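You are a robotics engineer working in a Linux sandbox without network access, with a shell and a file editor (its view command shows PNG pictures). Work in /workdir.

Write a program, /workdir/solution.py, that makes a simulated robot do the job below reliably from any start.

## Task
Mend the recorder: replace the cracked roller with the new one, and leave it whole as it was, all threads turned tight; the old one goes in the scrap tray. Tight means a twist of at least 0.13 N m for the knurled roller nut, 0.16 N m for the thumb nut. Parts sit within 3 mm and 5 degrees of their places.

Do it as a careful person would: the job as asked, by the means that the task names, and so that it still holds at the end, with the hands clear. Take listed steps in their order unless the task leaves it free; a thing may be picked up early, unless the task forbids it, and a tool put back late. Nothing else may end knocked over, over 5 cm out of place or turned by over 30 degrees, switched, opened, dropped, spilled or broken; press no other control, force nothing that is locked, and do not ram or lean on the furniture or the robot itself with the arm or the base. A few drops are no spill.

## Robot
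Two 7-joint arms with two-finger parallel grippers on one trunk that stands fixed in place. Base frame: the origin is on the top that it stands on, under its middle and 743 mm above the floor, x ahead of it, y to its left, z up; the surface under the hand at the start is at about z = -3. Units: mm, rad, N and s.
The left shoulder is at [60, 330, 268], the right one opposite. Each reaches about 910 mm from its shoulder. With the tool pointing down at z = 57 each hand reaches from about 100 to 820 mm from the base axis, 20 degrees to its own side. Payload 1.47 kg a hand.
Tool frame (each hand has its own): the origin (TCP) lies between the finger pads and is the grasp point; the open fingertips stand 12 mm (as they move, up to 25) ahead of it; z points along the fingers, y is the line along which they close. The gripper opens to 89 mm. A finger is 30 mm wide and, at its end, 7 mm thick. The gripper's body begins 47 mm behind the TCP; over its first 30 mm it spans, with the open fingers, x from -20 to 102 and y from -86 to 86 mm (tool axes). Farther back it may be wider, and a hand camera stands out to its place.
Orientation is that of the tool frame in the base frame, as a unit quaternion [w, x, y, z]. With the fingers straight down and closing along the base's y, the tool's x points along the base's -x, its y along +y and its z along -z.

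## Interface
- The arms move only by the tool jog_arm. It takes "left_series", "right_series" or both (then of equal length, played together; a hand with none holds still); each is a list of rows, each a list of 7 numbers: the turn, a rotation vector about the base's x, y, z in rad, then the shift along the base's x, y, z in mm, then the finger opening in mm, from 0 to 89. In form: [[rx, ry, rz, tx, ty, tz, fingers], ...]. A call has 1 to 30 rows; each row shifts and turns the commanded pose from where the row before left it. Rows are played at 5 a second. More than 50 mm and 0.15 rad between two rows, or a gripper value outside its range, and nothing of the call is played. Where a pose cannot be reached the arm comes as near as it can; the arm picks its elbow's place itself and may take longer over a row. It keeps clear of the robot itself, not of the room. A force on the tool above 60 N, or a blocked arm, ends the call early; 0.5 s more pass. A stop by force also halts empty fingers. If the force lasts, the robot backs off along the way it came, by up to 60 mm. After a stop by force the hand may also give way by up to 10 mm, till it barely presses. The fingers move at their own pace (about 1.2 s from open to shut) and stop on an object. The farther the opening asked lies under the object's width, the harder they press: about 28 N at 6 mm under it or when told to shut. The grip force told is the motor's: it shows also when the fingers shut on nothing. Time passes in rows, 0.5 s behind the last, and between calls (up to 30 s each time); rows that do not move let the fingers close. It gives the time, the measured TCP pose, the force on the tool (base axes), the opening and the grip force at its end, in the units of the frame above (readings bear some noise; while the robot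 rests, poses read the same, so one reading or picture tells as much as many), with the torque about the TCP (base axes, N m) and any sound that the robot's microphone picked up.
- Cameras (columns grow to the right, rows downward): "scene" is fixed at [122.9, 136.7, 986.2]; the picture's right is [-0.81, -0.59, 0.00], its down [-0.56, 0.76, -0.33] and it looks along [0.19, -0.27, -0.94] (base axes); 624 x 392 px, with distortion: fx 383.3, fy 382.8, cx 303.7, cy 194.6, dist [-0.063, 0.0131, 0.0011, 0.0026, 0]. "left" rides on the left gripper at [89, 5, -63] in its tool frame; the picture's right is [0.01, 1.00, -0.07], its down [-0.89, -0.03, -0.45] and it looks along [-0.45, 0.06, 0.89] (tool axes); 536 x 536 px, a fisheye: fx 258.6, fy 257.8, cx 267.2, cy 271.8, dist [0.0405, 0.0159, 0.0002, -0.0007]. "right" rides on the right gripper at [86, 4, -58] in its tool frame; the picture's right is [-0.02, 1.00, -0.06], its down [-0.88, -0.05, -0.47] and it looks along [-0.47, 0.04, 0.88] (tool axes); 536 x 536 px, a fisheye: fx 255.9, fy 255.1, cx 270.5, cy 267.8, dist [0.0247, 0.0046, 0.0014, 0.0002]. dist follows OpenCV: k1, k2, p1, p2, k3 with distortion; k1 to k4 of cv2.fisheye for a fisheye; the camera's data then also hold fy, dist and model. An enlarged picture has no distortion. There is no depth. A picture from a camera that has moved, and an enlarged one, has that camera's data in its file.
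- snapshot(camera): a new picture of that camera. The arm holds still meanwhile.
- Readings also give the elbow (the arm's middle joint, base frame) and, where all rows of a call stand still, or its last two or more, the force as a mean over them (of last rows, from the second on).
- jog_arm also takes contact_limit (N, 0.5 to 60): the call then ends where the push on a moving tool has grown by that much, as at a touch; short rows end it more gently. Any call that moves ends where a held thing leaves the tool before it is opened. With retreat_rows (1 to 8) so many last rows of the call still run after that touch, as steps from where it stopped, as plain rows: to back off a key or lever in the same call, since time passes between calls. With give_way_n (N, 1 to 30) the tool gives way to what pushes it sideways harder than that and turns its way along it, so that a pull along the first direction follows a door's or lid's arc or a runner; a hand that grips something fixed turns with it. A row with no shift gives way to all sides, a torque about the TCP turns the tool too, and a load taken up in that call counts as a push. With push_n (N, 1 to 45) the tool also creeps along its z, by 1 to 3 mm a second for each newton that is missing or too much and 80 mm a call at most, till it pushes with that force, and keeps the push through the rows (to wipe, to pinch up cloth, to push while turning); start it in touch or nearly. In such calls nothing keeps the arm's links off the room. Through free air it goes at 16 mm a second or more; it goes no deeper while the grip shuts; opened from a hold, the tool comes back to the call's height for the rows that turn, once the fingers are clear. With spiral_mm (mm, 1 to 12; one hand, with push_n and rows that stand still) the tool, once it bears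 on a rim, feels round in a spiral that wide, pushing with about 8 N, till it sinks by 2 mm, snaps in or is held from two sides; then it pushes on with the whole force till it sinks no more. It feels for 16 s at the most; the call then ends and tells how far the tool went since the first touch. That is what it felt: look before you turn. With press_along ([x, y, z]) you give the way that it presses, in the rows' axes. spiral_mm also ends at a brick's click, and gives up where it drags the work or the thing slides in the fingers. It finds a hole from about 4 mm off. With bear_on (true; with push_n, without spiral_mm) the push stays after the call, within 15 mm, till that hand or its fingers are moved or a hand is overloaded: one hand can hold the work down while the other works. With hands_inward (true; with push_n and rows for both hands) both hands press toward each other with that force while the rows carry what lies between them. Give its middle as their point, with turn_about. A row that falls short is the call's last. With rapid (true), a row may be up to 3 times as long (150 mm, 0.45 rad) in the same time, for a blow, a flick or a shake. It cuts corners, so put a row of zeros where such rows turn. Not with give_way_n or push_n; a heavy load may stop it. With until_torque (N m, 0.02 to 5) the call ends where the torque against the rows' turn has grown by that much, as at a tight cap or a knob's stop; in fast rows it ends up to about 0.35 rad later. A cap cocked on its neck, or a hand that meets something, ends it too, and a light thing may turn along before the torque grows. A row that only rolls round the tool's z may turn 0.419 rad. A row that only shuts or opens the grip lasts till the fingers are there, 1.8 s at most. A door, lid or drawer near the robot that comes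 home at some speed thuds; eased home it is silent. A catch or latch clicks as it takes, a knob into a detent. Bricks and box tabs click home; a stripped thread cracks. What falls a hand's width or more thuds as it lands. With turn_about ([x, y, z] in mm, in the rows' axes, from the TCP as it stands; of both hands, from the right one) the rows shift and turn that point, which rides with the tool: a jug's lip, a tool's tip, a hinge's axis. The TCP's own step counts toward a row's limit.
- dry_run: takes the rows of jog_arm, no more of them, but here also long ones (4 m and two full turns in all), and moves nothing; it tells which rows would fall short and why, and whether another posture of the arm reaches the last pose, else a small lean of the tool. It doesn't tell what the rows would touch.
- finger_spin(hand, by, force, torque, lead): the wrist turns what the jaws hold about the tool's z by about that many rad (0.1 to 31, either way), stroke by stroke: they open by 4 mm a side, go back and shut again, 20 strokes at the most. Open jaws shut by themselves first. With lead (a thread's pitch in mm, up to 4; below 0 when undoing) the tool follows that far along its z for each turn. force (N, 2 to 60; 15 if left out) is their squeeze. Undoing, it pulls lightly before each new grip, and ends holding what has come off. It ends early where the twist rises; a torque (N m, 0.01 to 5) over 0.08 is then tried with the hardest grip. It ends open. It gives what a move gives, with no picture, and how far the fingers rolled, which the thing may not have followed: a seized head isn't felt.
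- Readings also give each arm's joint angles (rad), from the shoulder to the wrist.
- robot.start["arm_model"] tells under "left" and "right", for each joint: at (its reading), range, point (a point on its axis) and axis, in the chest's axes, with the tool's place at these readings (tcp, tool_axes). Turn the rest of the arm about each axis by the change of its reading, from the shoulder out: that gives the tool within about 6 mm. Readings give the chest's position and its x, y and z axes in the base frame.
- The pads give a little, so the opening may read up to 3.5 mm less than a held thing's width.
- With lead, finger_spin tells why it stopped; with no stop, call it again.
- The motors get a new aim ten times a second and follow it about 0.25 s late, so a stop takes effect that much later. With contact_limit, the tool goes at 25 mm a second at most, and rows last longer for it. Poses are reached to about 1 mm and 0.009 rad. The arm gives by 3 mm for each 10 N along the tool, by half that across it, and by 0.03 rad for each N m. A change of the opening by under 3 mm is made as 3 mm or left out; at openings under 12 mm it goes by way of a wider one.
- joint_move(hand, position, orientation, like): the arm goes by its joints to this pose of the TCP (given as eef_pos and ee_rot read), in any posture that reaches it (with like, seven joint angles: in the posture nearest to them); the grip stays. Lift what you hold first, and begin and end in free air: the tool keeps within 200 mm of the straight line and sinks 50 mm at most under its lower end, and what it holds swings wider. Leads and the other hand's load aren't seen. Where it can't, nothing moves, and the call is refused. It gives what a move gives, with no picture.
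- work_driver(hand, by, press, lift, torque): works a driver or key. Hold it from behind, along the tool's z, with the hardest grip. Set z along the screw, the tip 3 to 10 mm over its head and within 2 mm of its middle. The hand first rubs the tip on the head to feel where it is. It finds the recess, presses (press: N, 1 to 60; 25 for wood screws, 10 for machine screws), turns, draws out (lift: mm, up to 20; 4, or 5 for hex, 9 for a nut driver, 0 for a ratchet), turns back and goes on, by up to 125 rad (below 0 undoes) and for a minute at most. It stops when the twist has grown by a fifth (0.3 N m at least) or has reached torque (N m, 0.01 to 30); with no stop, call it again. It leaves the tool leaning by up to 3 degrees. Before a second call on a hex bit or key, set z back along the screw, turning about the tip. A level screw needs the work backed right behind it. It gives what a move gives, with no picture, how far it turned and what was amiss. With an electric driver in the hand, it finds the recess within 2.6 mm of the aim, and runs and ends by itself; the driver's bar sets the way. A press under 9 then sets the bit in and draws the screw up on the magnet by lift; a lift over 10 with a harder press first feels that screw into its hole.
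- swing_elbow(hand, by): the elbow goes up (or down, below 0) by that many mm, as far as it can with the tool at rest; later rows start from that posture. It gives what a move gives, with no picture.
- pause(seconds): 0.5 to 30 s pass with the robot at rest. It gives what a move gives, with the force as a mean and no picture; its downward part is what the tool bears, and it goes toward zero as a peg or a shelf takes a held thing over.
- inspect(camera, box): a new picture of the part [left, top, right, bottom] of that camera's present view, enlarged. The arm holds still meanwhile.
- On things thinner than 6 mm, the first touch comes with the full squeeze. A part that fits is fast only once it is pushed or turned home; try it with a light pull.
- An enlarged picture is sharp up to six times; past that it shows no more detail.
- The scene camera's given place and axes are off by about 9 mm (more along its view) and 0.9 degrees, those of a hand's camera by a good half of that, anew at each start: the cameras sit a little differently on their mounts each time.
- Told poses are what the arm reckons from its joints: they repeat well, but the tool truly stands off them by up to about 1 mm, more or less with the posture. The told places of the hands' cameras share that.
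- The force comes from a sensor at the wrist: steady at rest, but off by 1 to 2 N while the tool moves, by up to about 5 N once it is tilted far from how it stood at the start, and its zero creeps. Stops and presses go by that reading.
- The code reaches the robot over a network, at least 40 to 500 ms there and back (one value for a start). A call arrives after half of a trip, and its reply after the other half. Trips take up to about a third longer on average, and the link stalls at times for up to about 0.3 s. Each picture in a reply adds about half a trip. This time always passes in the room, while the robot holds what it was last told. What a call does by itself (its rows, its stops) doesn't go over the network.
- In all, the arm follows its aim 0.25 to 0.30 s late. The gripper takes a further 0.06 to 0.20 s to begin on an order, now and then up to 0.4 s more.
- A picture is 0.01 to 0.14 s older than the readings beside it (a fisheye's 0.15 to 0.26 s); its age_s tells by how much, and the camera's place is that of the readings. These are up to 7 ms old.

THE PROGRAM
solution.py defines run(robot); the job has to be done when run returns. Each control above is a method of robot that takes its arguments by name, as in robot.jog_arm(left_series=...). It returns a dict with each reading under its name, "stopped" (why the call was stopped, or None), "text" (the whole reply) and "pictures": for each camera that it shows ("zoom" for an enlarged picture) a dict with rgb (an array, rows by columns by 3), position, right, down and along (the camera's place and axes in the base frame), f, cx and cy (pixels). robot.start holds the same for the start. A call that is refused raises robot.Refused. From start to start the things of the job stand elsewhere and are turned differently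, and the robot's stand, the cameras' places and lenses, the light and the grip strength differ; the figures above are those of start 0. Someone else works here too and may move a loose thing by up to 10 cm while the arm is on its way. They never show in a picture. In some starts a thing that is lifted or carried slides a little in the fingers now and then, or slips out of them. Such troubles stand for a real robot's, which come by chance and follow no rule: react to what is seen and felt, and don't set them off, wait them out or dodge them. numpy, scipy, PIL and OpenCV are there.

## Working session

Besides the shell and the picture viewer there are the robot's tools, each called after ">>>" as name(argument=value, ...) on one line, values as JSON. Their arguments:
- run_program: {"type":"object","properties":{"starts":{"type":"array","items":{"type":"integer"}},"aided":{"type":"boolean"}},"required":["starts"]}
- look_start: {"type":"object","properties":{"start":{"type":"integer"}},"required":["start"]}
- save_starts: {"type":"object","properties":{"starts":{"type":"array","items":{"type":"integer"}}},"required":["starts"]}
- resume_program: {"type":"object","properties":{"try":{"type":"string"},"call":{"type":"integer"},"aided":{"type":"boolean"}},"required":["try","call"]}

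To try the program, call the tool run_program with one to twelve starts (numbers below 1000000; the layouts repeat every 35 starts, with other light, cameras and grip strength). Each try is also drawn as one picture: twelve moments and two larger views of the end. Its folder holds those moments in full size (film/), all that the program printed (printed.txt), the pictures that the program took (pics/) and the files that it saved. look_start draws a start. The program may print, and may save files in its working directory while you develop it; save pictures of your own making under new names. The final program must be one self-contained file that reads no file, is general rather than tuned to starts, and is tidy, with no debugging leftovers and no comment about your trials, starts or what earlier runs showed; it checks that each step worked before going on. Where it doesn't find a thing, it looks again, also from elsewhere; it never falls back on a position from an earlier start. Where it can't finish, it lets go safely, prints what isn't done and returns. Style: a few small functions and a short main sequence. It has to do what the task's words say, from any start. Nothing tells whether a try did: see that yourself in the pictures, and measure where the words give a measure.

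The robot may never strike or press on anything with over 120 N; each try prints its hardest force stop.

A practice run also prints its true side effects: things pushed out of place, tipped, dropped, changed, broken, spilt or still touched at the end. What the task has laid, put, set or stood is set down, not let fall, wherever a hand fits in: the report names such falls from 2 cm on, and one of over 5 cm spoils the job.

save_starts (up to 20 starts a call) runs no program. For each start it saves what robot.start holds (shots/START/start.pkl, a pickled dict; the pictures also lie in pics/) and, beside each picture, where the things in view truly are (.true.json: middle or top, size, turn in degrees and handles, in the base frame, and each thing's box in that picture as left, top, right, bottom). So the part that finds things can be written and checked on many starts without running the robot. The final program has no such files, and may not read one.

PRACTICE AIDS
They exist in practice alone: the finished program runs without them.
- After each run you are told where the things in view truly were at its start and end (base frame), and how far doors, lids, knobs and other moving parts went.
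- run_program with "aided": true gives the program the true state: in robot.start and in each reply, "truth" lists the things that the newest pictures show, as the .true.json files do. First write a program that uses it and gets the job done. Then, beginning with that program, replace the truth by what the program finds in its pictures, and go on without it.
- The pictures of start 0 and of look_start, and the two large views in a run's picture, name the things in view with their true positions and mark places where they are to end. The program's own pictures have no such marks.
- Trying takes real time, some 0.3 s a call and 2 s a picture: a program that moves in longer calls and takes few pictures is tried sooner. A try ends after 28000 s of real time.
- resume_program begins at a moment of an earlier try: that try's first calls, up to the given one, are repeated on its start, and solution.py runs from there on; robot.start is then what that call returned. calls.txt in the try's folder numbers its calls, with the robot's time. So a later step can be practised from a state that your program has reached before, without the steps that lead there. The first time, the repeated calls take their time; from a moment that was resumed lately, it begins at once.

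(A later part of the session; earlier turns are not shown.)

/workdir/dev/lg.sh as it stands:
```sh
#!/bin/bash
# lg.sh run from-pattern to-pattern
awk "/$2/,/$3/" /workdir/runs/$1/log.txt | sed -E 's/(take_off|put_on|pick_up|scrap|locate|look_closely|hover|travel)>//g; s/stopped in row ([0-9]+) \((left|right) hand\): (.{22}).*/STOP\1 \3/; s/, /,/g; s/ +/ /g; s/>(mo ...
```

>>> run_program(starts=[0,3,8,32,2,15,17,22], aided=true)

```text
start 0: the program ran to its end; ended at 1058 s after 601 calls; force stops 0; side effects: none; picture: runs/018_start0/film.png
truly, at the start (base frame, mm): new roller middle [386.0, -210.0, 17.0], turned -66.0 degrees; head cover middle [311.0, 34.0, 110.0], turned -92.0 degrees; thumb nut middle [314.0, 107.0, 131.0], turned -92.0 degrees; thumb nut middle [308.0, -38.0, 131.0], turned -92.0 degrees; scrap tray top [435.0, -278.0, 12.0], turned 72.0 degrees; scrap tray middle [435.0, -278.0, 19.0], turned 72.0 degrees; recorder middle [364.0, 32.0, 70.0], turned -92.0 degrees; leaflet middle [622.0, -229.0, 130.0], turned -92.0 degrees; recorder work board middle [368.0, 32.0, 3.0], turned -92.0 degrees
truly, at the end (base frame, mm): new roller middle [310.0, 5.0, 88.0], turned 81.0 degrees; head cover middle [311.0, 35.0, 110.0], turned -93.0 degrees; thumb nut middle [315.0, 108.0, 131.0], turned -50.0 degrees; thumb nut middle [308.0, -37.0, 131.0], turned -165.0 degrees; cracked roller middle [435.0, -278.0, 21.0], turned -32.0 degrees; scrap tray top [435.0, -278.0, 12.0], turned 72.0 degrees; scrap tray middle [435.0, -278.0, 19.0], turned 72.0 degrees; leaflet middle [622.0, -229.0, 130.0], turned -92.0 degrees; snare drum second tension screw middle [363.0, 595.0, -39.0], turned to -0.0 degrees (shut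 0.0, open 360.0)
truly, parts that move: snare drum second tension screw turns from 0 (shut) to 360 (open) degrees: -0 at the start, -0 to -0 on the way, -0 at the end; snare drum third tension screw turns from 0 (shut) to 360 (open) degrees: -0 at the start, -0 to -0 on the way, -0 at the end; snare drum fourth tension screw turns from 0 (shut) to 360 (open) degrees: -0 at the start, -0 to -0 on the way, -0 at the end; music stand desk turns from 0 (shut) to 55 (open) degrees: 0 at the start, 0 to 0 on the way, 0 at the end
Trying again: the roller nut's thread did not take.
The roller nut is tight at 0.19 N m.
The left thumb nut is tight at 0.26 N m.
The right thumb nut is tight at 0.24 N m.
The recorder is mended.
calls 601 t 1058.4 real 2169

start 3: the program ran to its end; ended at 900 s after 515 calls; force stops 0; side effects: none; picture: runs/018_start3/film.png
truly, at the start (base frame, mm): new roller middle [436.0, -57.0, 15.0], turned -4.0 degrees; head cover middle [295.0, 141.0, 111.0], turned -79.0 degrees; thumb nut middle [281.0, 213.0, 131.0], turned -79.0 degrees; thumb nut middle [309.0, 68.0, 131.0], turned -79.0 degrees; scrap tray top [508.0, -127.0, 10.0], turned 111.0 degrees; recorder middle [347.0, 150.0, 70.0], turned -79.0 degrees; recorder work board middle [352.0, 151.0, 1.0], turned -79.0 degrees; scrap tray middle [508.0, -127.0, 17.0], turned 111.0 degrees; leaflet middle [658.0, -45.0, 128.0], turned -79.0 degrees
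truly, at the end (base frame, mm): new roller middle [298.0, 110.0, 88.0], turned -176.0 degrees; head cover middle [293.0, 140.0, 111.0], turned -79.0 degrees; thumb nut middle [279.0, 213.0, 131.0], turned 107.0 degrees; thumb nut middle [307.0, 67.0, 131.0], turned 149.0 degrees; cracked roller middle [508.0, -126.0, 19.0], turned 11.0 degrees; scrap tray top [508.0, -127.0, 10.0], turned 111.0 degrees; recorder middle [345.0, 150.0, 70.0], turned -79.0 degrees; recorder work board middle [351.0, 151.0, 1.0], turned -79.0 degrees
truly, parts that move: snare drum third tension screw turns from 0 (shut) to 360 (open) degrees: 0 at the start, 0 to 0 on the way, 0 at the end; snare drum second tension screw turns from 0 (shut) to 360 (open) degrees: 0 at the start, 0 to 0 on the way, 0 at the end; snare drum fourth tension screw turns from 0 (shut) to 360 (open) degrees: 0 at the start, 0 to 0 on the way, 0 at the end; music stand desk turns from 0 (shut) to 55 (open) degrees: 0 at the start, 0 to 0 on the way, 0 at the end
The roller nut is tight at 0.24 N m.
The left thumb nut is tight at 0.24 N m.
The right thumb nut is tight at 0.28 N m.
The recorder is mended.
calls 515 t 899.5 real 1872

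start 8: the program ran to its end; ended at 1433 s after 664 calls; force stops 0; side effects: none; picture: runs/018_start8/film.png
truly, at the start (base frame, mm): new roller middle [422.0, -81.0, 21.0], turned -118.0 degrees; head cover middle [285.0, 125.0, 121.0], turned -78.0 degrees; thumb nut middle [269.0, 201.0, 142.0], turned -78.0 degrees; thumb nut middle [302.0, 49.0, 142.0], turned -78.0 degrees; scrap tray top [427.0, -171.0, 15.0], turned -75.0 degrees; recorder middle [340.0, 137.0, 78.0], turned -78.0 degrees; scrap tray middle [427.0, -171.0, 23.0], turned -75.0 degrees; recorder work board middle [345.0, 138.0, 5.0], turned -78.0 degrees; leaflet middle [657.0, -49.0, 132.0], turned -78.0 degrees
truly, at the end (base frame, mm): new roller middle [293.0, 95.0, 97.0], turned 82.0 degrees; head cover middle [286.0, 127.0, 121.0], turned -78.0 degrees; thumb nut middle [269.0, 202.0, 142.0], turned -11.0 degrees; thumb nut middle [303.0, 51.0, 142.0], turned 172.0 degrees; cracked roller middle [428.0, -171.0, 25.0], turned 3.0 degrees; scrap tray top [428.0, -171.0, 15.0], turned -75.0 degrees; recorder middle [341.0, 139.0, 78.0], turned -78.0 degrees; scrap tray middle [428.0, -171.0, 23.0], turned -75.0 degrees; recorder work board middle [345.0, 139.0, 5.0], turned -78.0 degrees
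truly, parts that move: snare drum third tension screw turns from 0 (shut) to 360 (open) degrees: -0 at the start, -0 to -0 on the way, -0 at the end; snare drum second tension screw turns from 0 (shut) to 360 (open) degrees: -0 at the start, -0 to -0 on the way, -0 at the end; snare drum fourth tension screw turns from 0 (shut) to 360 (open) degrees: -0 at the start, -0 to -0 on the way, -0 at the end
The roller nut is tight at 0.19 N m.
The left thumb nut is tight at 0.26 N m.
Trying again: the right thumb nut took only 0.02 N m.
The right thumb nut is tight at 0.31 N m.
The recorder is mended.
calls 664 t 1432.9 real 2911

start 32: the program ran to its end; ended at 1078 s after 515 calls; force stops 0; side effects: none; picture: runs/018_start32/film.png
truly, at the start (base frame, mm): new roller middle [355.0, -182.0, 19.0], turned 163.0 degrees; head cover middle [295.0, 65.0, 110.0], turned -97.0 degrees; thumb nut middle [303.0, 135.0, 130.0], turned -97.0 degrees; thumb nut middle [286.0, -6.0, 130.0], turned -97.0 degrees; scrap tray top [418.0, -251.0, 14.0], turned 93.0 degrees; recorder middle [345.0, 59.0, 71.0], turned -97.0 degrees; leaflet middle [583.0, -222.0, 132.0], turned -97.0 degrees; scrap tray middle [418.0, -251.0, 21.0], turned 93.0 degrees; recorder work board middle [350.0, 58.0, 5.0], turned -97.0 degrees
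truly, at the end (base frame, mm): new roller middle [290.0, 36.0, 88.0], turned -42.0 degrees; head cover middle [294.0, 65.0, 110.0], turned -97.0 degrees; thumb nut middle [302.0, 136.0, 130.0], turned -89.0 degrees; thumb nut middle [285.0, -5.0, 130.0], turned -85.0 degrees; cracked roller middle [419.0, -251.0, 22.0], turned -7.0 degrees; scrap tray top [419.0, -251.0, 14.0], turned 93.0 degrees; scrap tray middle [419.0, -251.0, 21.0], turned 93.0 degrees; leaflet middle [583.0, -222.0, 132.0], turned -97.0 degrees; music stand desk middle [716.0, -620.0, 261.0], turned to 0.0 degrees (shut 0.0, open 55.0); snare drum second tension screw middle [388.0, 620.0, -37.0], turned to -0.0 degrees (shut 0.0, open 360.0)
truly, parts that move: music stand desk turns from 0 (shut) to 55 (open) degrees: 0 at the start, 0 to 0 on the way, 0 at the end; snare drum second tension screw turns from 0 (shut) to 360 (open) degrees: -0 at the start, -0 to -0 on the way, -0 at the end; snare drum third tension screw turns from 0 (shut) to 360 (open) degrees: -0 at the start, -0 to -0 on the way, -0 at the end; snare drum fourth tension screw turns from 0 (shut) to 360 (open) degrees: -0 at the start, -0 to -0 on the way, -0 at the end
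The roller nut is tight at 0.23 N m.
The left thumb nut is tight at 0.26 N m.
The right thumb nut is tight at 0.28 N m.
The recorder is mended.
calls 515 t 1078.1 real 2105

start 2: the program ran to its end; ended at 974 s after 586 calls; force stops 0; side effects: none; picture: runs/018_start2/film.png
truly, at the start (base frame, mm): new roller middle [374.0, -147.0, 18.0], turned -171.0 degrees; head cover middle [306.0, 98.0, 107.0], turned -97.0 degrees; thumb nut middle [314.0, 167.0, 127.0], turned -97.0 degrees; thumb nut middle [298.0, 29.0, 127.0], turned -97.0 degrees; scrap tray top [426.0, -200.0, 13.0], turned -113.0 degrees; recorder middle [356.0, 92.0, 69.0], turned -97.0 degrees; scrap tray middle [426.0, -200.0, 20.0], turned -113.0 degrees; recorder work board middle [361.0, 91.0, 4.0], turned -97.0 degrees; leaflet middle [595.0, -187.0, 131.0], turned -97.0 degrees
truly, at the end (base frame, mm): new roller middle [428.0, -202.0, 22.0], turned 106.0 degrees; head cover middle [306.0, 97.0, 107.0], turned -97.0 degrees; thumb nut middle [314.0, 166.0, 127.0], turned -164.0 degrees; thumb nut middle [298.0, 28.0, 127.0], turned -46.0 degrees; scrap tray top [426.0, -200.0, 13.0], turned -114.0 degrees; scrap tray middle [426.0, -200.0, 20.0], turned -114.0 degrees; leaflet middle [595.0, -187.0, 131.0], turned -97.0 degrees; music stand desk middle [729.0, -585.0, 260.0], turned to 0.0 degrees (shut 0.0, open 55.0); recorder middle [356.0, 91.0, 69.0], turned -97.0 degrees
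truly, parts that move: music stand desk turns from 0 (shut) to 55 (open) degrees: 0 at the start, 0 to 0 on the way, 0 at the end; snare drum second tension screw turns from 0 (shut) to 360 (open) degrees: -0 at the start, -0 to -0 on the way, -0 at the end; snare drum third tension screw turns from 0 (shut) to 360 (open) degrees: -0 at the start, -0 to -0 on the way, -0 at the end
Trying again: the fingers missed the washer.
Trying again: the cracked roller slipped out of the fingers.
Trying again: the roller nut's thread did not take.
The roller nut is tight at 0.24 N m.
The left thumb nut is tight at 0.28 N m.
The right thumb nut is tight at 0.25 N m.
The recorder is mended.
calls 586 t 974.2 real 2064

start 15: the program ran to its end; ended at 965 s after 552 calls; force stops 0; side effects: none; picture: runs/018_start15/film.png
truly, at the start (base frame, mm): new roller middle [375.0, -236.0, 17.0], turned -81.0 degrees; head cover middle [321.0, 42.0, 108.0], turned -98.0 degrees; thumb nut middle [331.0, 112.0, 128.0], turned -98.0 degrees; thumb nut middle [312.0, -27.0, 128.0], turned -98.0 degrees; scrap tray top [438.0, -256.0, 13.0], turned 80.0 degrees; scrap tray middle [438.0, -256.0, 19.0], turned 80.0 degrees; leaflet middle [606.0, -248.0, 130.0], turned -98.0 degrees; recorder middle [372.0, 35.0, 69.0], turned -98.0 degrees; recorder work board middle [376.0, 35.0, 3.0], turned -98.0 degrees
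truly, at the end (base frame, mm): new roller middle [316.0, 13.0, 87.0], turned 180.0 degrees; head cover middle [320.0, 42.0, 108.0], turned -98.0 degrees; thumb nut middle [329.0, 112.0, 128.0], turned -79.0 degrees; thumb nut middle [311.0, -27.0, 128.0], turned -177.0 degrees; cracked roller middle [442.0, -256.0, 21.0], turned -18.0 degrees; scrap tray top [438.0, -256.0, 13.0], turned 80.0 degrees; scrap tray middle [438.0, -256.0, 19.0], turned 80.0 degrees; leaflet middle [606.0, -248.0, 130.0], turned -98.0 degrees; snare drum second tension screw middle [422.0, 597.0, -39.0], turned to -0.0 degrees (shut 0.0, open 360.0)
truly, parts that move: snare drum second tension screw turns from 0 (shut) to 360 (open) degrees: -0 at the start, -0 to -0 on the way, -0 at the end; snare drum third tension screw turns from 0 (shut) to 360 (open) degrees: -0 at the start, -0 to -0 on the way, -0 at the end; snare drum fourth tension screw turns from 0 (shut) to 360 (open) degrees: -0 at the start, -0 to -0 on the way, -0 at the end; music stand desk turns from 0 (shut) to 55 (open) degrees: 0 at the start, 0 to 0 on the way, 0 at the end
Trying again: the left hand did not get to [317.  14. 133.].
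The roller nut is tight at 0.28 N m.
The left thumb nut is tight at 0.25 N m.
The right thumb nut is tight at 0.31 N m.
The recorder is mended.
calls 552 t 964.9 real 1947

start 17: the program ran to its end; ended at 1067 s after 527 calls; force stops 0; side effects: none; picture: runs/018_start17/film.png
truly, at the start (base frame, mm): new roller middle [422.0, -102.0, 10.0], turned -74.0 degrees; head cover middle [317.0, 123.0, 97.0], turned -84.0 degrees; thumb nut middle [310.0, 189.0, 115.0], turned -84.0 degrees; thumb nut middle [324.0, 56.0, 115.0], turned -84.0 degrees; scrap tray top [500.0, -157.0, 6.0], turned 97.0 degrees; recorder middle [365.0, 128.0, 59.0], turned -84.0 degrees; recorder work board middle [370.0, 128.0, -4.0], turned -84.0 degrees; scrap tray middle [500.0, -157.0, 12.0], turned 97.0 degrees; leaflet middle [659.0, -93.0, 123.0], turned -84.0 degrees
truly, at the end (base frame, mm): new roller middle [319.0, 97.0, 76.0], turned 119.0 degrees; head cover middle [316.0, 124.0, 97.0], turned -84.0 degrees; thumb nut middle [309.0, 191.0, 115.0], turned -41.0 degrees; thumb nut middle [323.0, 58.0, 115.0], turned 172.0 degrees; cracked roller middle [501.0, -158.0, 14.0], turned -4.0 degrees; scrap tray top [500.0, -157.0, 6.0], turned 97.0 degrees; recorder middle [365.0, 129.0, 59.0], turned -84.0 degrees; scrap tray middle [500.0, -157.0, 12.0], turned 97.0 degrees; recorder work board middle [370.0, 129.0, -4.0], turned -84.0 degrees
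truly, parts that move: snare drum third tension screw turns from 0 (shut) to 360 (open) degrees: -0 at the start, -0 to -0 on the way, -0 at the end; snare drum second tension screw turns from 0 (shut) to 360 (open) degrees: -0 at the start, -0 to -0 on the way, -0 at the end; music stand desk turns from 0 (shut) to 55 (open) degrees: 0 at the start, 0 to 0 on the way, 0 at the end
The roller nut is tight at 0.20 N m.
The left thumb nut is tight at 0.24 N m.
The right thumb nut is tight at 0.24 N m.
The recorder is mended.
calls 527 t 1066.4 real 2132

start 22: the program ran to its end; ended at 906 s after 519 calls; force stops 0; side effects: none; picture: runs/018_start22/film.png
truly, at the start (base frame, mm): new roller middle [333.0, -247.0, 18.0], turned 141.0 degrees; head cover middle [273.0, 22.0, 110.0], turned -95.0 degrees; thumb nut middle [279.0, 94.0, 130.0], turned -95.0 degrees; thumb nut middle [267.0, -49.0, 130.0], turned -95.0 degrees; scrap tray top [404.0, -283.0, 14.0], turned 95.0 degrees; recorder middle [325.0, 18.0, 71.0], turned -95.0 degrees; leaflet middle [571.0, -255.0, 130.0], turned -95.0 degrees; recorder work board middle [329.0, 18.0, 3.0], turned -95.0 degrees; scrap tray middle [404.0, -283.0, 21.0], turned 95.0 degrees
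truly, at the end (base frame, mm): new roller middle [270.0, -7.0, 88.0], turned 39.0 degrees; head cover middle [273.0, 21.0, 110.0], turned -95.0 degrees; thumb nut middle [279.0, 94.0, 130.0], turned -23.0 degrees; thumb nut middle [266.0, -49.0, 130.0], turned -69.0 degrees; cracked roller middle [404.0, -284.0, 22.0], turned -5.0 degrees; scrap tray top [404.0, -283.0, 14.0], turned 95.0 degrees; scrap tray middle [404.0, -283.0, 21.0], turned 95.0 degrees; leaflet middle [571.0, -255.0, 130.0], turned -95.0 degrees; snare drum second tension screw middle [349.0, 581.0, -39.0], turned to -0.0 degrees (shut 0.0, open 360.0); music stand desk middle [717.0, -649.0, 259.0], turned to 0.0 degrees (shut 0.0, open 55.0)
truly, parts that move: music stand desk turns from 0 (shut) to 55 (open) degrees: 0 at the start, 0 to 0 on the way, 0 at the end; snare drum second tension screw turns from 0 (shut) to 360 (open) degrees: -0 at the start, -0 to -0 on the way, -0 at the end; snare drum third tension screw turns from 0 (shut) to 360 (open) degrees: -0 at the start, -0 to -0 on the way, -0 at the end; snare drum fourth tension screw turns from 0 (shut) to 360 (open) degrees: -0 at the start, -0 to -0 on the way, -0 at the end
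The roller nut is tight at 0.24 N m.
The left thumb nut is tight at 0.24 N m.
The right thumb nut is tight at 0.24 N m.
The recorder is mended.
calls 519 t 906.4 real 1876
```

```bash
cd /workdir && dev/lg.sh 018_start2 "===== take_off washer" "===== put_on washer"
```

```text
===== take_off washer call 209 t 356.1 seat [303.07 68.78 100.1 -0.11 0. 0. ]
210 357.6 l move>steer [490.9,360.7,199.2] tl [ 1 -1] j7 1.363 op 35.2 F [-0.1,0.0,0.4] Mz -0.01
211 359.9 l move>steer [303.6,68.4,199.8] tl [3 0] j7 1.997 op 35.2 F [0.0,0.1,-0.2] Mz 0.0
212 360.9 l move>steer [303.5,69.2,152.3] tl [-1 -1] j7 2.012 op 35.2 F [-0.1,0.3,0.1] Mz 0.0
213 spot>scout>look [237,223,354,326] (536,536)
 TRUE nylon washer [303.0,68.0,97.0] yaw -97.0 tilt 0 [94.0,99.0]
 TRUE cracked roller [303.0,68.0,86.0] yaw -97.0 tilt 0 [78.0,94.0]
 fit 34 [303.16 68.9 99.58] d [ 0.09 0.12 -0.52] ang [84.2 0. 0. ] score 0.87
214 363.1 l settle>move>steer [303.4,69.8,125.0] tl [ 1 -1] j7 2.033 op 35.2 F [-0.3,0.0,0.3] Mz 0.0
215 363.8 l settle>move>steer [303.5,69.6,121.9] tl [ 1 -1] j7 2.037 op 35.2 F [-0.2,0.0,0.3] Mz 0.01
216 364.6 l settle>move>steer [303.5,69.6,120.9] tl [ 1 -1] j7 2.039 op 35.2 F [-0.3,0.0,0.3] Mz 0.0
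217 365.4 l settle>move>steer [303.5,69.6,121.0] tl [ 1 -1] j7 2.039 op 35.2 F [-0.2,0.0,0.3] Mz 0.0
218 366.3 l settle>move>steer [303.0,68.7,122.2] tl [-4 4] j7 2.046 op 35.2 F [-0.3,0.3,0.2] Mz 0.0
219 368.3 l grasp [306.9,67.9,126.7] tl [ 8 -3] j7 2.044 op 14.4 F [-0.3,0.0,0.5] Mz 0.0 STOP1 the held thing left th
220 369.5 l grasp>release [306.9,67.9,126.7] tl [ 8 -3] j7 2.044 op 34.7 F [-0.2,0.2,0.0] Mz 0.0
TROUBLE the fingers missed the washer
221 370.3 l move>steer [307.5,68.4,153.6] tl [2 4] j7 2.023 op 34.7 F [-0.2,0.2,-0.1] Mz 0.01
222 371.1 l move>steer [303.6,68.3,153.4] tl [0 6] j7 2.025 op 34.7 F [0.0,0.2,-0.1] Mz 0.0
223 spot>scout>look [237,221,354,325] (536,536)
 TRUE nylon washer [303.0,68.0,97.0] yaw -102.0 tilt 0 [94.0,99.0]
 TRUE cracked roller [303.0,68.0,86.0] yaw -98.0 tilt 0 [78.0,94.0]
 fit 35 [303.34 68.93 100.1 ] d [ 0.27 0.15 -0. ] ang [84.2 0. 0. ] score 0.85
224 373.2 l settle>move>steer [303.0,69.4,124.4] tl [-3 0] j7 2.035 op 34.7 F [-0.3,-0.1,0.2] Mz 0.0
225 373.9 l settle>move>steer [303.7,68.6,121.6] tl [-3 0] j7 2.04 op 34.7 F [-0.5,0.3,0.1] Mz 0.0
226 374.8 l settle>move>steer [303.7,68.8,121.5] tl [-3 0] j7 2.04 op 34.7 F [-0.4,0.3,0.2] Mz 0.0
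227 375.9 l grasp [303.1,69.6,121.4] tl [-3 0] j7 2.039 op 25.9 F [-0.5,0.4,0.1] Mz -0.01
228 377.7 l feel [303.0,69.1,137.4] tl [-3 0] j7 2.023 op 25.9 F [-0.4,0.1,0.2] Mz 0.0
229 379.5 l set_down>move>steer [302.1,68.6,199.5] tl [-3 0] j7 1.993 op 25.9 F [0.0,0.1,0.2] Mz 0.0
230 382.6 l set_down>move>steer [495.3,398.3,199.7] tl [-3 0] j7 1.29 op 25.9 F [-0.5,0.1,0.3] Mz 0.01
231 384.6 l set_down>move>steer [495.4,400.2,67.9] tl [-3 0] j7 1.33 op 25.9 F [-0.4,0.1,0.2] Mz 0.0
232 386.8 l set_down>touch>feel [495.0,400.0,39.8] tl [-3 0] j7 1.347 op 25.9 F [-0.2,0.2,0.3] Mz 0.02
233 388.2 l set_down>touch>feel [495.3,399.7,36.9] tl [-3 0] j7 1.349 op 25.9 F [-0.9,0.0,1.0] Mz 0.01 STOP4 the force on the tool 
234 389.4 l set_down>release [495.3,399.7,36.9] tl [-3 0] j7 1.349 op 34.7 F [-0.5,-0.1,0.3] Mz 0.01
235 390.2 l set_down>move>steer [494.5,399.8,67.5] tl [0 0] j7 1.33 op 34.7 F [-0.2,0.3,0.1] Mz 0.01
236 391.0 l set_down>move>steer [495.6,399.1,68.0] tl [-1 1] j7 1.332 op 34.7 F [-0.1,0.3,0.0] Mz 0.0
237 set_down>spot>scout>look [238,222,355,325] (536,536)
 TRUE nylon washer [495.0,399.0,12.0] yaw -102.0 tilt 0 [10.0,14.0]
 fit 36 [494.99 398.67 15.11] d [-0.4 -0.05 0.47] ang [84.2 0. 0. ] score 0.85
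238 393.3 l withdraw>move>steer [495.0,399.4,351.1] tl [-3 0] j7 1.283 op 34.7 F [0.0,0.2,-0.1] Mz 0.01
239 398.4 l withdraw>move>steer [361.1,399.2,351.1] tl [-4 -1] j7 -1.655 op 34.7 F [-0.1,0.1,-0.2] Mz 0.01
===== scrap cracked roller call 239 t 398.4 seat [302.65 68.46 94.84 -0.12 0. 0. ]
240 400.6 r find_tray>overlook>move>steer [396.7,-255.0,250.4] tl [-1 4] j7 -1.075 op 0.0 F [0.1,-0.2,-0.1] Mz 0.01
241 find_tray>look [129,0,462,300] (536,536)
242 402.9 r move>steer [302.1,67.8,190.4] tl [ 4 -4] j7 -0.429 op 40.0 F [-0.1,0.1,-0.5] Mz 0.0
243 404.6 r move>steer [302.5,68.0,141.5] tl [3 0] j7 -0.442 op 40.0 F [0.1,0.1,-0.3] Mz 0.0
244 spot>scout>look [216,225,337,341] (536,536)
 fit 37 [303.19 67.44 94.28] d [ 0.54 -1.02 -0.56] ang [79.6 0. 0. ] score 0.55
245 406.9 r settle>move>steer [303.6,67.7,110.0] tl [3 0] j7 -0.452 op 40.0 F [0.1,0.2,-0.5] Mz 0.0
246 407.7 r settle>move>steer [302.9,68.6,107.2] tl [3 0] j7 -0.45 op 40.0 F [0.2,0.1,-0.5] Mz 0.0
247 408.5 r settle>move>steer [304.0,67.7,106.3] tl [-4 7] j7 -0.483 op 40.0 F [0.6,0.0,-0.2] Mz -0.01
248 409.3 r settle>move>steer [302.2,67.7,107.1] tl [-2 6] j7 -0.478 op 40.0 F [0.1,0.1,-0.4] Mz -0.01
249 410.1 r settle>move>steer [303.6,67.7,106.9] tl [3 0] j7 -0.469 op 40.0 F [0.0,0.1,-0.5] Mz 0.0
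250 411.3 r grasp [303.3,67.9,106.9] tl [3 0] j7 -0.471 op 30.7 F [-1.1,0.6,-0.3] Mz 0.0
251 414.0 r feel [303.4,67.3,139.1] tl [3 0] j7 -0.452 op 30.7 F [0.3,0.1,-0.8] Mz -0.01
252 415.0 r set_down>move>steer [303.5,67.1,189.6] tl [0 0] j7 -0.438 op 30.7 F [0.0,0.1,-0.7] Mz 0.0
253 416.7 r set_down>move>steer [373.6,-86.6,189.3] tl [-3 -5] j7 -1.517 op 0.0 F [-0.1,0.2,-0.6] Mz 0.01 STOP6 the held thing left th
TROUBLE the cracked roller slipped out of the fingers
254 417.7 r find_tray>overlook>move>steer [373.0,-87.3,261.9] tl [4 0] j7 -1.497 op 0.0 F [0.2,-0.1,-0.5] Mz -0.01
255 419.3 r find_tray>overlook>move>steer [426.9,-262.1,261.9] tl [3 3] j7 -1.196 op 0.0 F [0.1,0.2,-0.4] Mz 0.0
256 find_tray>look [133,0,456,296] (536,536)
 TRUE cracked roller [315.0,-97.0,18.0] yaw 12.0 tilt 0 [10.0,26.0]
257 421.4 r search>overlook>move>steer [374.0,-146.8,261.6] tl [-1 1] j7 -0.927 op 40.0 F [0.3,0.0,-0.6] Mz 0.0
258 search>scout>look [147,12,442,283] (536,536)
259 search>spot>scout>look [262,168,316,224] (536,536)
 fit 38 [ 373.06 -147.86 25.31] d [-0.51 -0.29 -0.59] ang [85.7 0. 0. ] score 0.80
260 search>spot>scout>look [287,15,370,94] (536,536)
 fit 39 [398.38 -8.94 151.59] d [-1.46 -2.24 14.73] ang [-111.6 0. 0. ] score 0.41
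261 search>spot>scout>look [211,125,268,181] (536,536)
 fit 40 [314.18 -97.21 24.25] d [-1.08 -0.18 -1.65] ang [32.5 0. 0. ] score 0.65
262 search>spot>scout>look [293,16,367,87] (536,536)
 fit 41 [402. -0.48 121.25] d [-1.93 -4.56 16.84] ang [-111.5 0. 0. ] score 0.32
263 428.7 r move>steer [373.8,-147.6,188.7] tl [-1 2] j7 2.47 op 40.0 F [0.1,0.1,-0.4] Mz 0.0
264 429.9 r move>steer [373.1,-147.4,72.0] tl [-4 0] j7 2.501 op 40.0 F [0.0,0.3,-0.6] Mz -0.01
265 spot>scout>look [212,220,341,345] (536,536)
 fit 42 [ 373.42 -146.82 24.17] d [ 0.36 1.04 -1.14] ang [-117.9 0. 0. ] score 0.86
266 431.0 r move>steer [373.3,-147.4,61.7] tl [-3 1] j7 2.508 op 40.0 F [0.3,0.2,-0.3] Mz 0.0
267 433.7 r touch>feel [372.9,-146.2,36.3] tl [-1 2] j7 2.536 op 40.0 F [0.3,0.1,-0.6] Mz 0.0
268 435.1 r touch>feel [373.3,-146.1,34.1] tl [-3 1] j7 2.541 op 40.0 F [0.0,0.3,0.1] Mz 0.0 STOP4 the force on the tool 
269 435.9 r move>steer [373.0,-146.5,38.7] tl [2 1] j7 2.532 op 40.0 F [0.1,0.2,-0.4] Mz 0.0
270 437.3 r grasp [372.9,-146.6,38.6] tl [2 1] j7 2.532 op 30.7 F [0.0,0.2,-0.5] Mz 0.01
271 438.8 r set_down>move>steer [372.8,-146.7,189.4] tl [ 1 -2] j7 2.466 op 30.7 F [0.2,0.1,-0.8] Mz 0.0
272 443.0 r set_down>move>steer [402.0,-175.0,189.6] tl [ 0 -2] j7 -0.014 op 30.7 F [0.1,0.1,-0.8] Mz 0.0
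273 447.0 r set_down>move>steer [428.7,-202.2,189.5] tl [ 0 -2] j7 -2.382 op 30.7 F [0.0,0.3,-0.9] Mz -0.01
274 448.2 r set_down>move>steer [428.1,-202.6,75.7] tl [0 0] j7 -2.517 op 30.7 F [0.1,0.3,-0.7] Mz 0.0
275 450.4 r set_down>touch>feel [428.3,-201.9,45.0] tl [ 0 -2] j7 -2.595 op 30.7 F [0.1,0.0,-0.8] Mz 0.0
276 451.7 r set_down>touch>feel [428.4,-202.1,42.6] tl [0 0] j7 -2.602 op 30.7 F [0.3,0.0,-0.4] Mz 0.0 STOP4 the force on the tool 
277 452.6 r set_down>release [428.4,-202.1,42.5] tl [0 0] j7 -2.602 op 39.7 F [0.2,0.1,-0.4] Mz 0.0
278 453.4 r set_down>move>steer [428.8,-202.0,75.9] tl [2 0] j7 -2.515 op 39.7 F [0.2,0.2,-0.3] Mz 0.0
279 454.2 r set_down>move>steer [427.6,-202.1,75.4] tl [0 0] j7 -2.522 op 39.7 F [0.1,0.1,-0.6] Mz -0.01
280 set_down>spot>scout>look [214,222,340,344] (536,536)
 TRUE new roller [428.0,-202.0,22.0] yaw 106.0 tilt 0 [13.0,30.0]
 TRUE scrap tray [426.0,-200.0,20.0] yaw -114.0 tilt 0 [10.0,31.0]
 fit 43 [ 427.99 -201.61 29.47] d [0.61 0.38 0.5 ] ang [159.5 0. 0. ] score 0.84
281 456.3 r find_tray>overlook>move>steer [428.2,-202.0,262.4] tl [2 0] j7 -2.381 op 39.7 F [0.0,0.0,-0.7] Mz 0.0
282 458.8 r find_tray>overlook>move>steer [427.6,-261.9,262.2] tl [0 3] j7 -1.258 op 39.7 F [0.0,0.2,-0.6] Mz 0.0
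283 find_tray>look [133,0,456,295] (536,536)
===== put_on new roller call 283 t 458.8 seat [302.65 68.46 94.84 -0.12 0. 0. ]
284 461.5 r find_seat>move>steer [301.8,68.7,189.7] tl [-1 -1] j7 -0.421 op 39.7 F [-0.1,0.1,-0.6] Mz -0.01
285 462.3 r find_seat>move>steer [302.2,68.5,161.6] tl [-3 0] j7 -0.417 op 39.7 F [0.2,0.4,-0.2] Mz 0.0
286 find_seat>spot>scout>look [251,262,308,310] (536,536)
 fit 44 [303.13 69.85 107.96] d [0.48 1.39 2.12] ang [79.3 0. 0. ] score 0.68
287 463.9 r search>overlook>move>steer [302.1,68.4,261.2] tl [-3 0] j7 -0.429 op 39.7 F [0.0,0.2,-0.5] Mz -0.01
288 466.0 r search>overlook>move>steer [354.0,-201.2,261.9] tl [0 3] j7 -1.035 op 39.7 F [0.1,0.2,-0.4] Mz 0.0
289 search>scout>look [148,12,443,283] (536,536)
290 search>spot>scout>look [228,79,286,134] (536,536)
 fit 45 [314.14 -96.88 23.56] d [-1.17 1.21 -2.34] ang [-14.8 0. 0. ] score 0.72
291 search>spot>scout>look [364,88,421,143] (536,536)
 fit 46 [464.71 -90.85 23.45] d [-3.38 4.22 7.12] ang [-172.2 0. 0. ] score 0.21
292 search>spot>scout>look [156,53,212,106] (536,536)
 fit 47 [231.07 -60.18 29.97] d [ 3.26 -1.15 13.64] ang [-21.1 0. 0. ] score 0.22
293 search>spot>scout>look [360,127,416,183] (536,536)
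294 472.8 r move>steer [313.8,-96.8,190.8] tl [-1 -1] j7 2.185 op 39.7 F [-0.1,0.3,-0.2] Mz 0.0
295 474.0 r move>steer [313.3,-97.8,70.3] tl [-2 -4] j7 2.281 op 39.7 F [-0.3,0.0,-0.6] Mz 0.0
296 spot>scout>look [216,228,336,343] (536,536)
 fit 48 [314.35 -96.92 24.07] d [ 0.22 -0.04 0.52] ang [-98.8 0. 0. ] score 0.75
297 475.1 r move>steer [314.6,-96.7,60.0] tl [ 0 -3] j7 2.313 op 39.7 F [-0.1,0.1,-0.3] Mz -0.01
298 477.1 r touch>feel [314.5,-96.4,34.6] tl [ 0 -3] j7 2.412 op 39.7 F [0.0,0.2,-0.6] Mz 0.0
299 478.3 r touch>feel [314.7,-96.3,33.6] tl [ 0 -3] j7 2.419 op 39.7 F [-0.2,-0.2,0.2] Mz -0.01 STOP3 the force on the tool 
300 479.1 r move>steer [314.7,-96.4,38.0] tl [ 0 -3] j7 2.396 op 39.7 F [-0.2,0.0,-0.2] Mz -0.01
301 480.4 r grasp [314.7,-96.3,38.0] tl [ 0 -3] j7 2.396 op 30.1 F [-0.2,0.3,-0.1] Mz -0.01
302 481.9 r move>steer [314.2,-96.2,190.3] tl [-1 -1] j7 2.171 op 30.1 F [0.0,0.2,-0.5] Mz -0.01
303 487.0 r move>steer [303.3,69.6,190.0] tl [ 0 -3] j7 -0.407 op 30.1 F [0.0,0.1,-1.1] Mz 0.0
304 487.8 r move>steer [302.6,68.7,156.5] tl [-2 -4] j7 -0.382 op 30.1 F [-0.2,-0.1,-0.9] Mz -0.01
305 check_hold>spot>scout>look [187,244,356,392] (536,536)
 TRUE cracked roller [302.0,70.0,136.0] yaw -170.0 tilt 0 [128.0,144.0]
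 fit 49 [302.43 67.77 143.71] d [-0.15 -0.88 -0.81] ang [79.1 1.6 0.2] score 0.67
306 489.6 r settle>move>steer [303.5,69.5,140.6] tl [-3 -5] j7 -0.367 op 30.1 F [-0.4,0.0,-0.6] Mz 0.0
307 490.5 r settle>move>steer [303.1,69.0,139.0] tl [4 1] j7 -0.365 op 30.1 F [-0.4,0.2,-0.4] Mz -0.01
308 491.3 r settle>move>steer [303.3,69.1,138.5] tl [4 1] j7 -0.365 op 30.1 F [-0.3,0.0,-0.6] Mz 0.0
309 492.9 r feel [303.3,68.8,133.2] tl [ 1 -1] j7 -0.36 op 30.1 F [-0.5,-0.3,-0.2] Mz -0.01 STOP5 the force on the tool 
310 500.6 r put_on [302.8,67.3,106.4] tl [0 0] j7 -0.335 op 30.1 F [-0.5,-0.2,0.5] Mz 0.0 the right tool went since the first touch: [-0.3,-1.8,-26.6] STOP5 it sank and b
311 501.8 r release [302.8,67.3,106.3] tl [0 0] j7 -0.335 op 40.0 F [-0.2,0.0,-0.2] Mz 0.0
312 502.5 r move>steer [302.5,67.6,141.8] tl [3 0] j7 -0.372 op 40.0 F [-0.3,-0.2,-0.3] Mz 0.0
313 503.3 r move>steer [303.6,68.4,141.8] tl [0 0] j7 -0.372 op 40.0 F [-0.3,0.0,-0.3] Mz -0.01
314 spot>scout>look [215,225,336,341] (536,536)
 TRUE cracked roller [303.0,68.0,86.0] yaw -170.0 tilt 0 [78.0,94.0]
 fit 50 [303.83 67.41 94.06] d [ 0.97 -0.98 -0.77] ang [78.8 0. 0. ] score 0.55
315 505.2 r withdraw>move>steer [303.9,67.9,341.8] tl [1 1] j7 -0.447 op 40.0 F [-0.3,-0.2,-0.5] Mz -0.01
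316 508.1 r withdraw>move>steer [359.4,-400.8,341.4] tl [3 0] j7 -1.597 op 40.0 F [-0.3,-0.1,-0.1] Mz 0.0
===== put_on washer call 316 t 508.1 seat [303.07 68.78 100.1 -0.11 0. 0. ]
```

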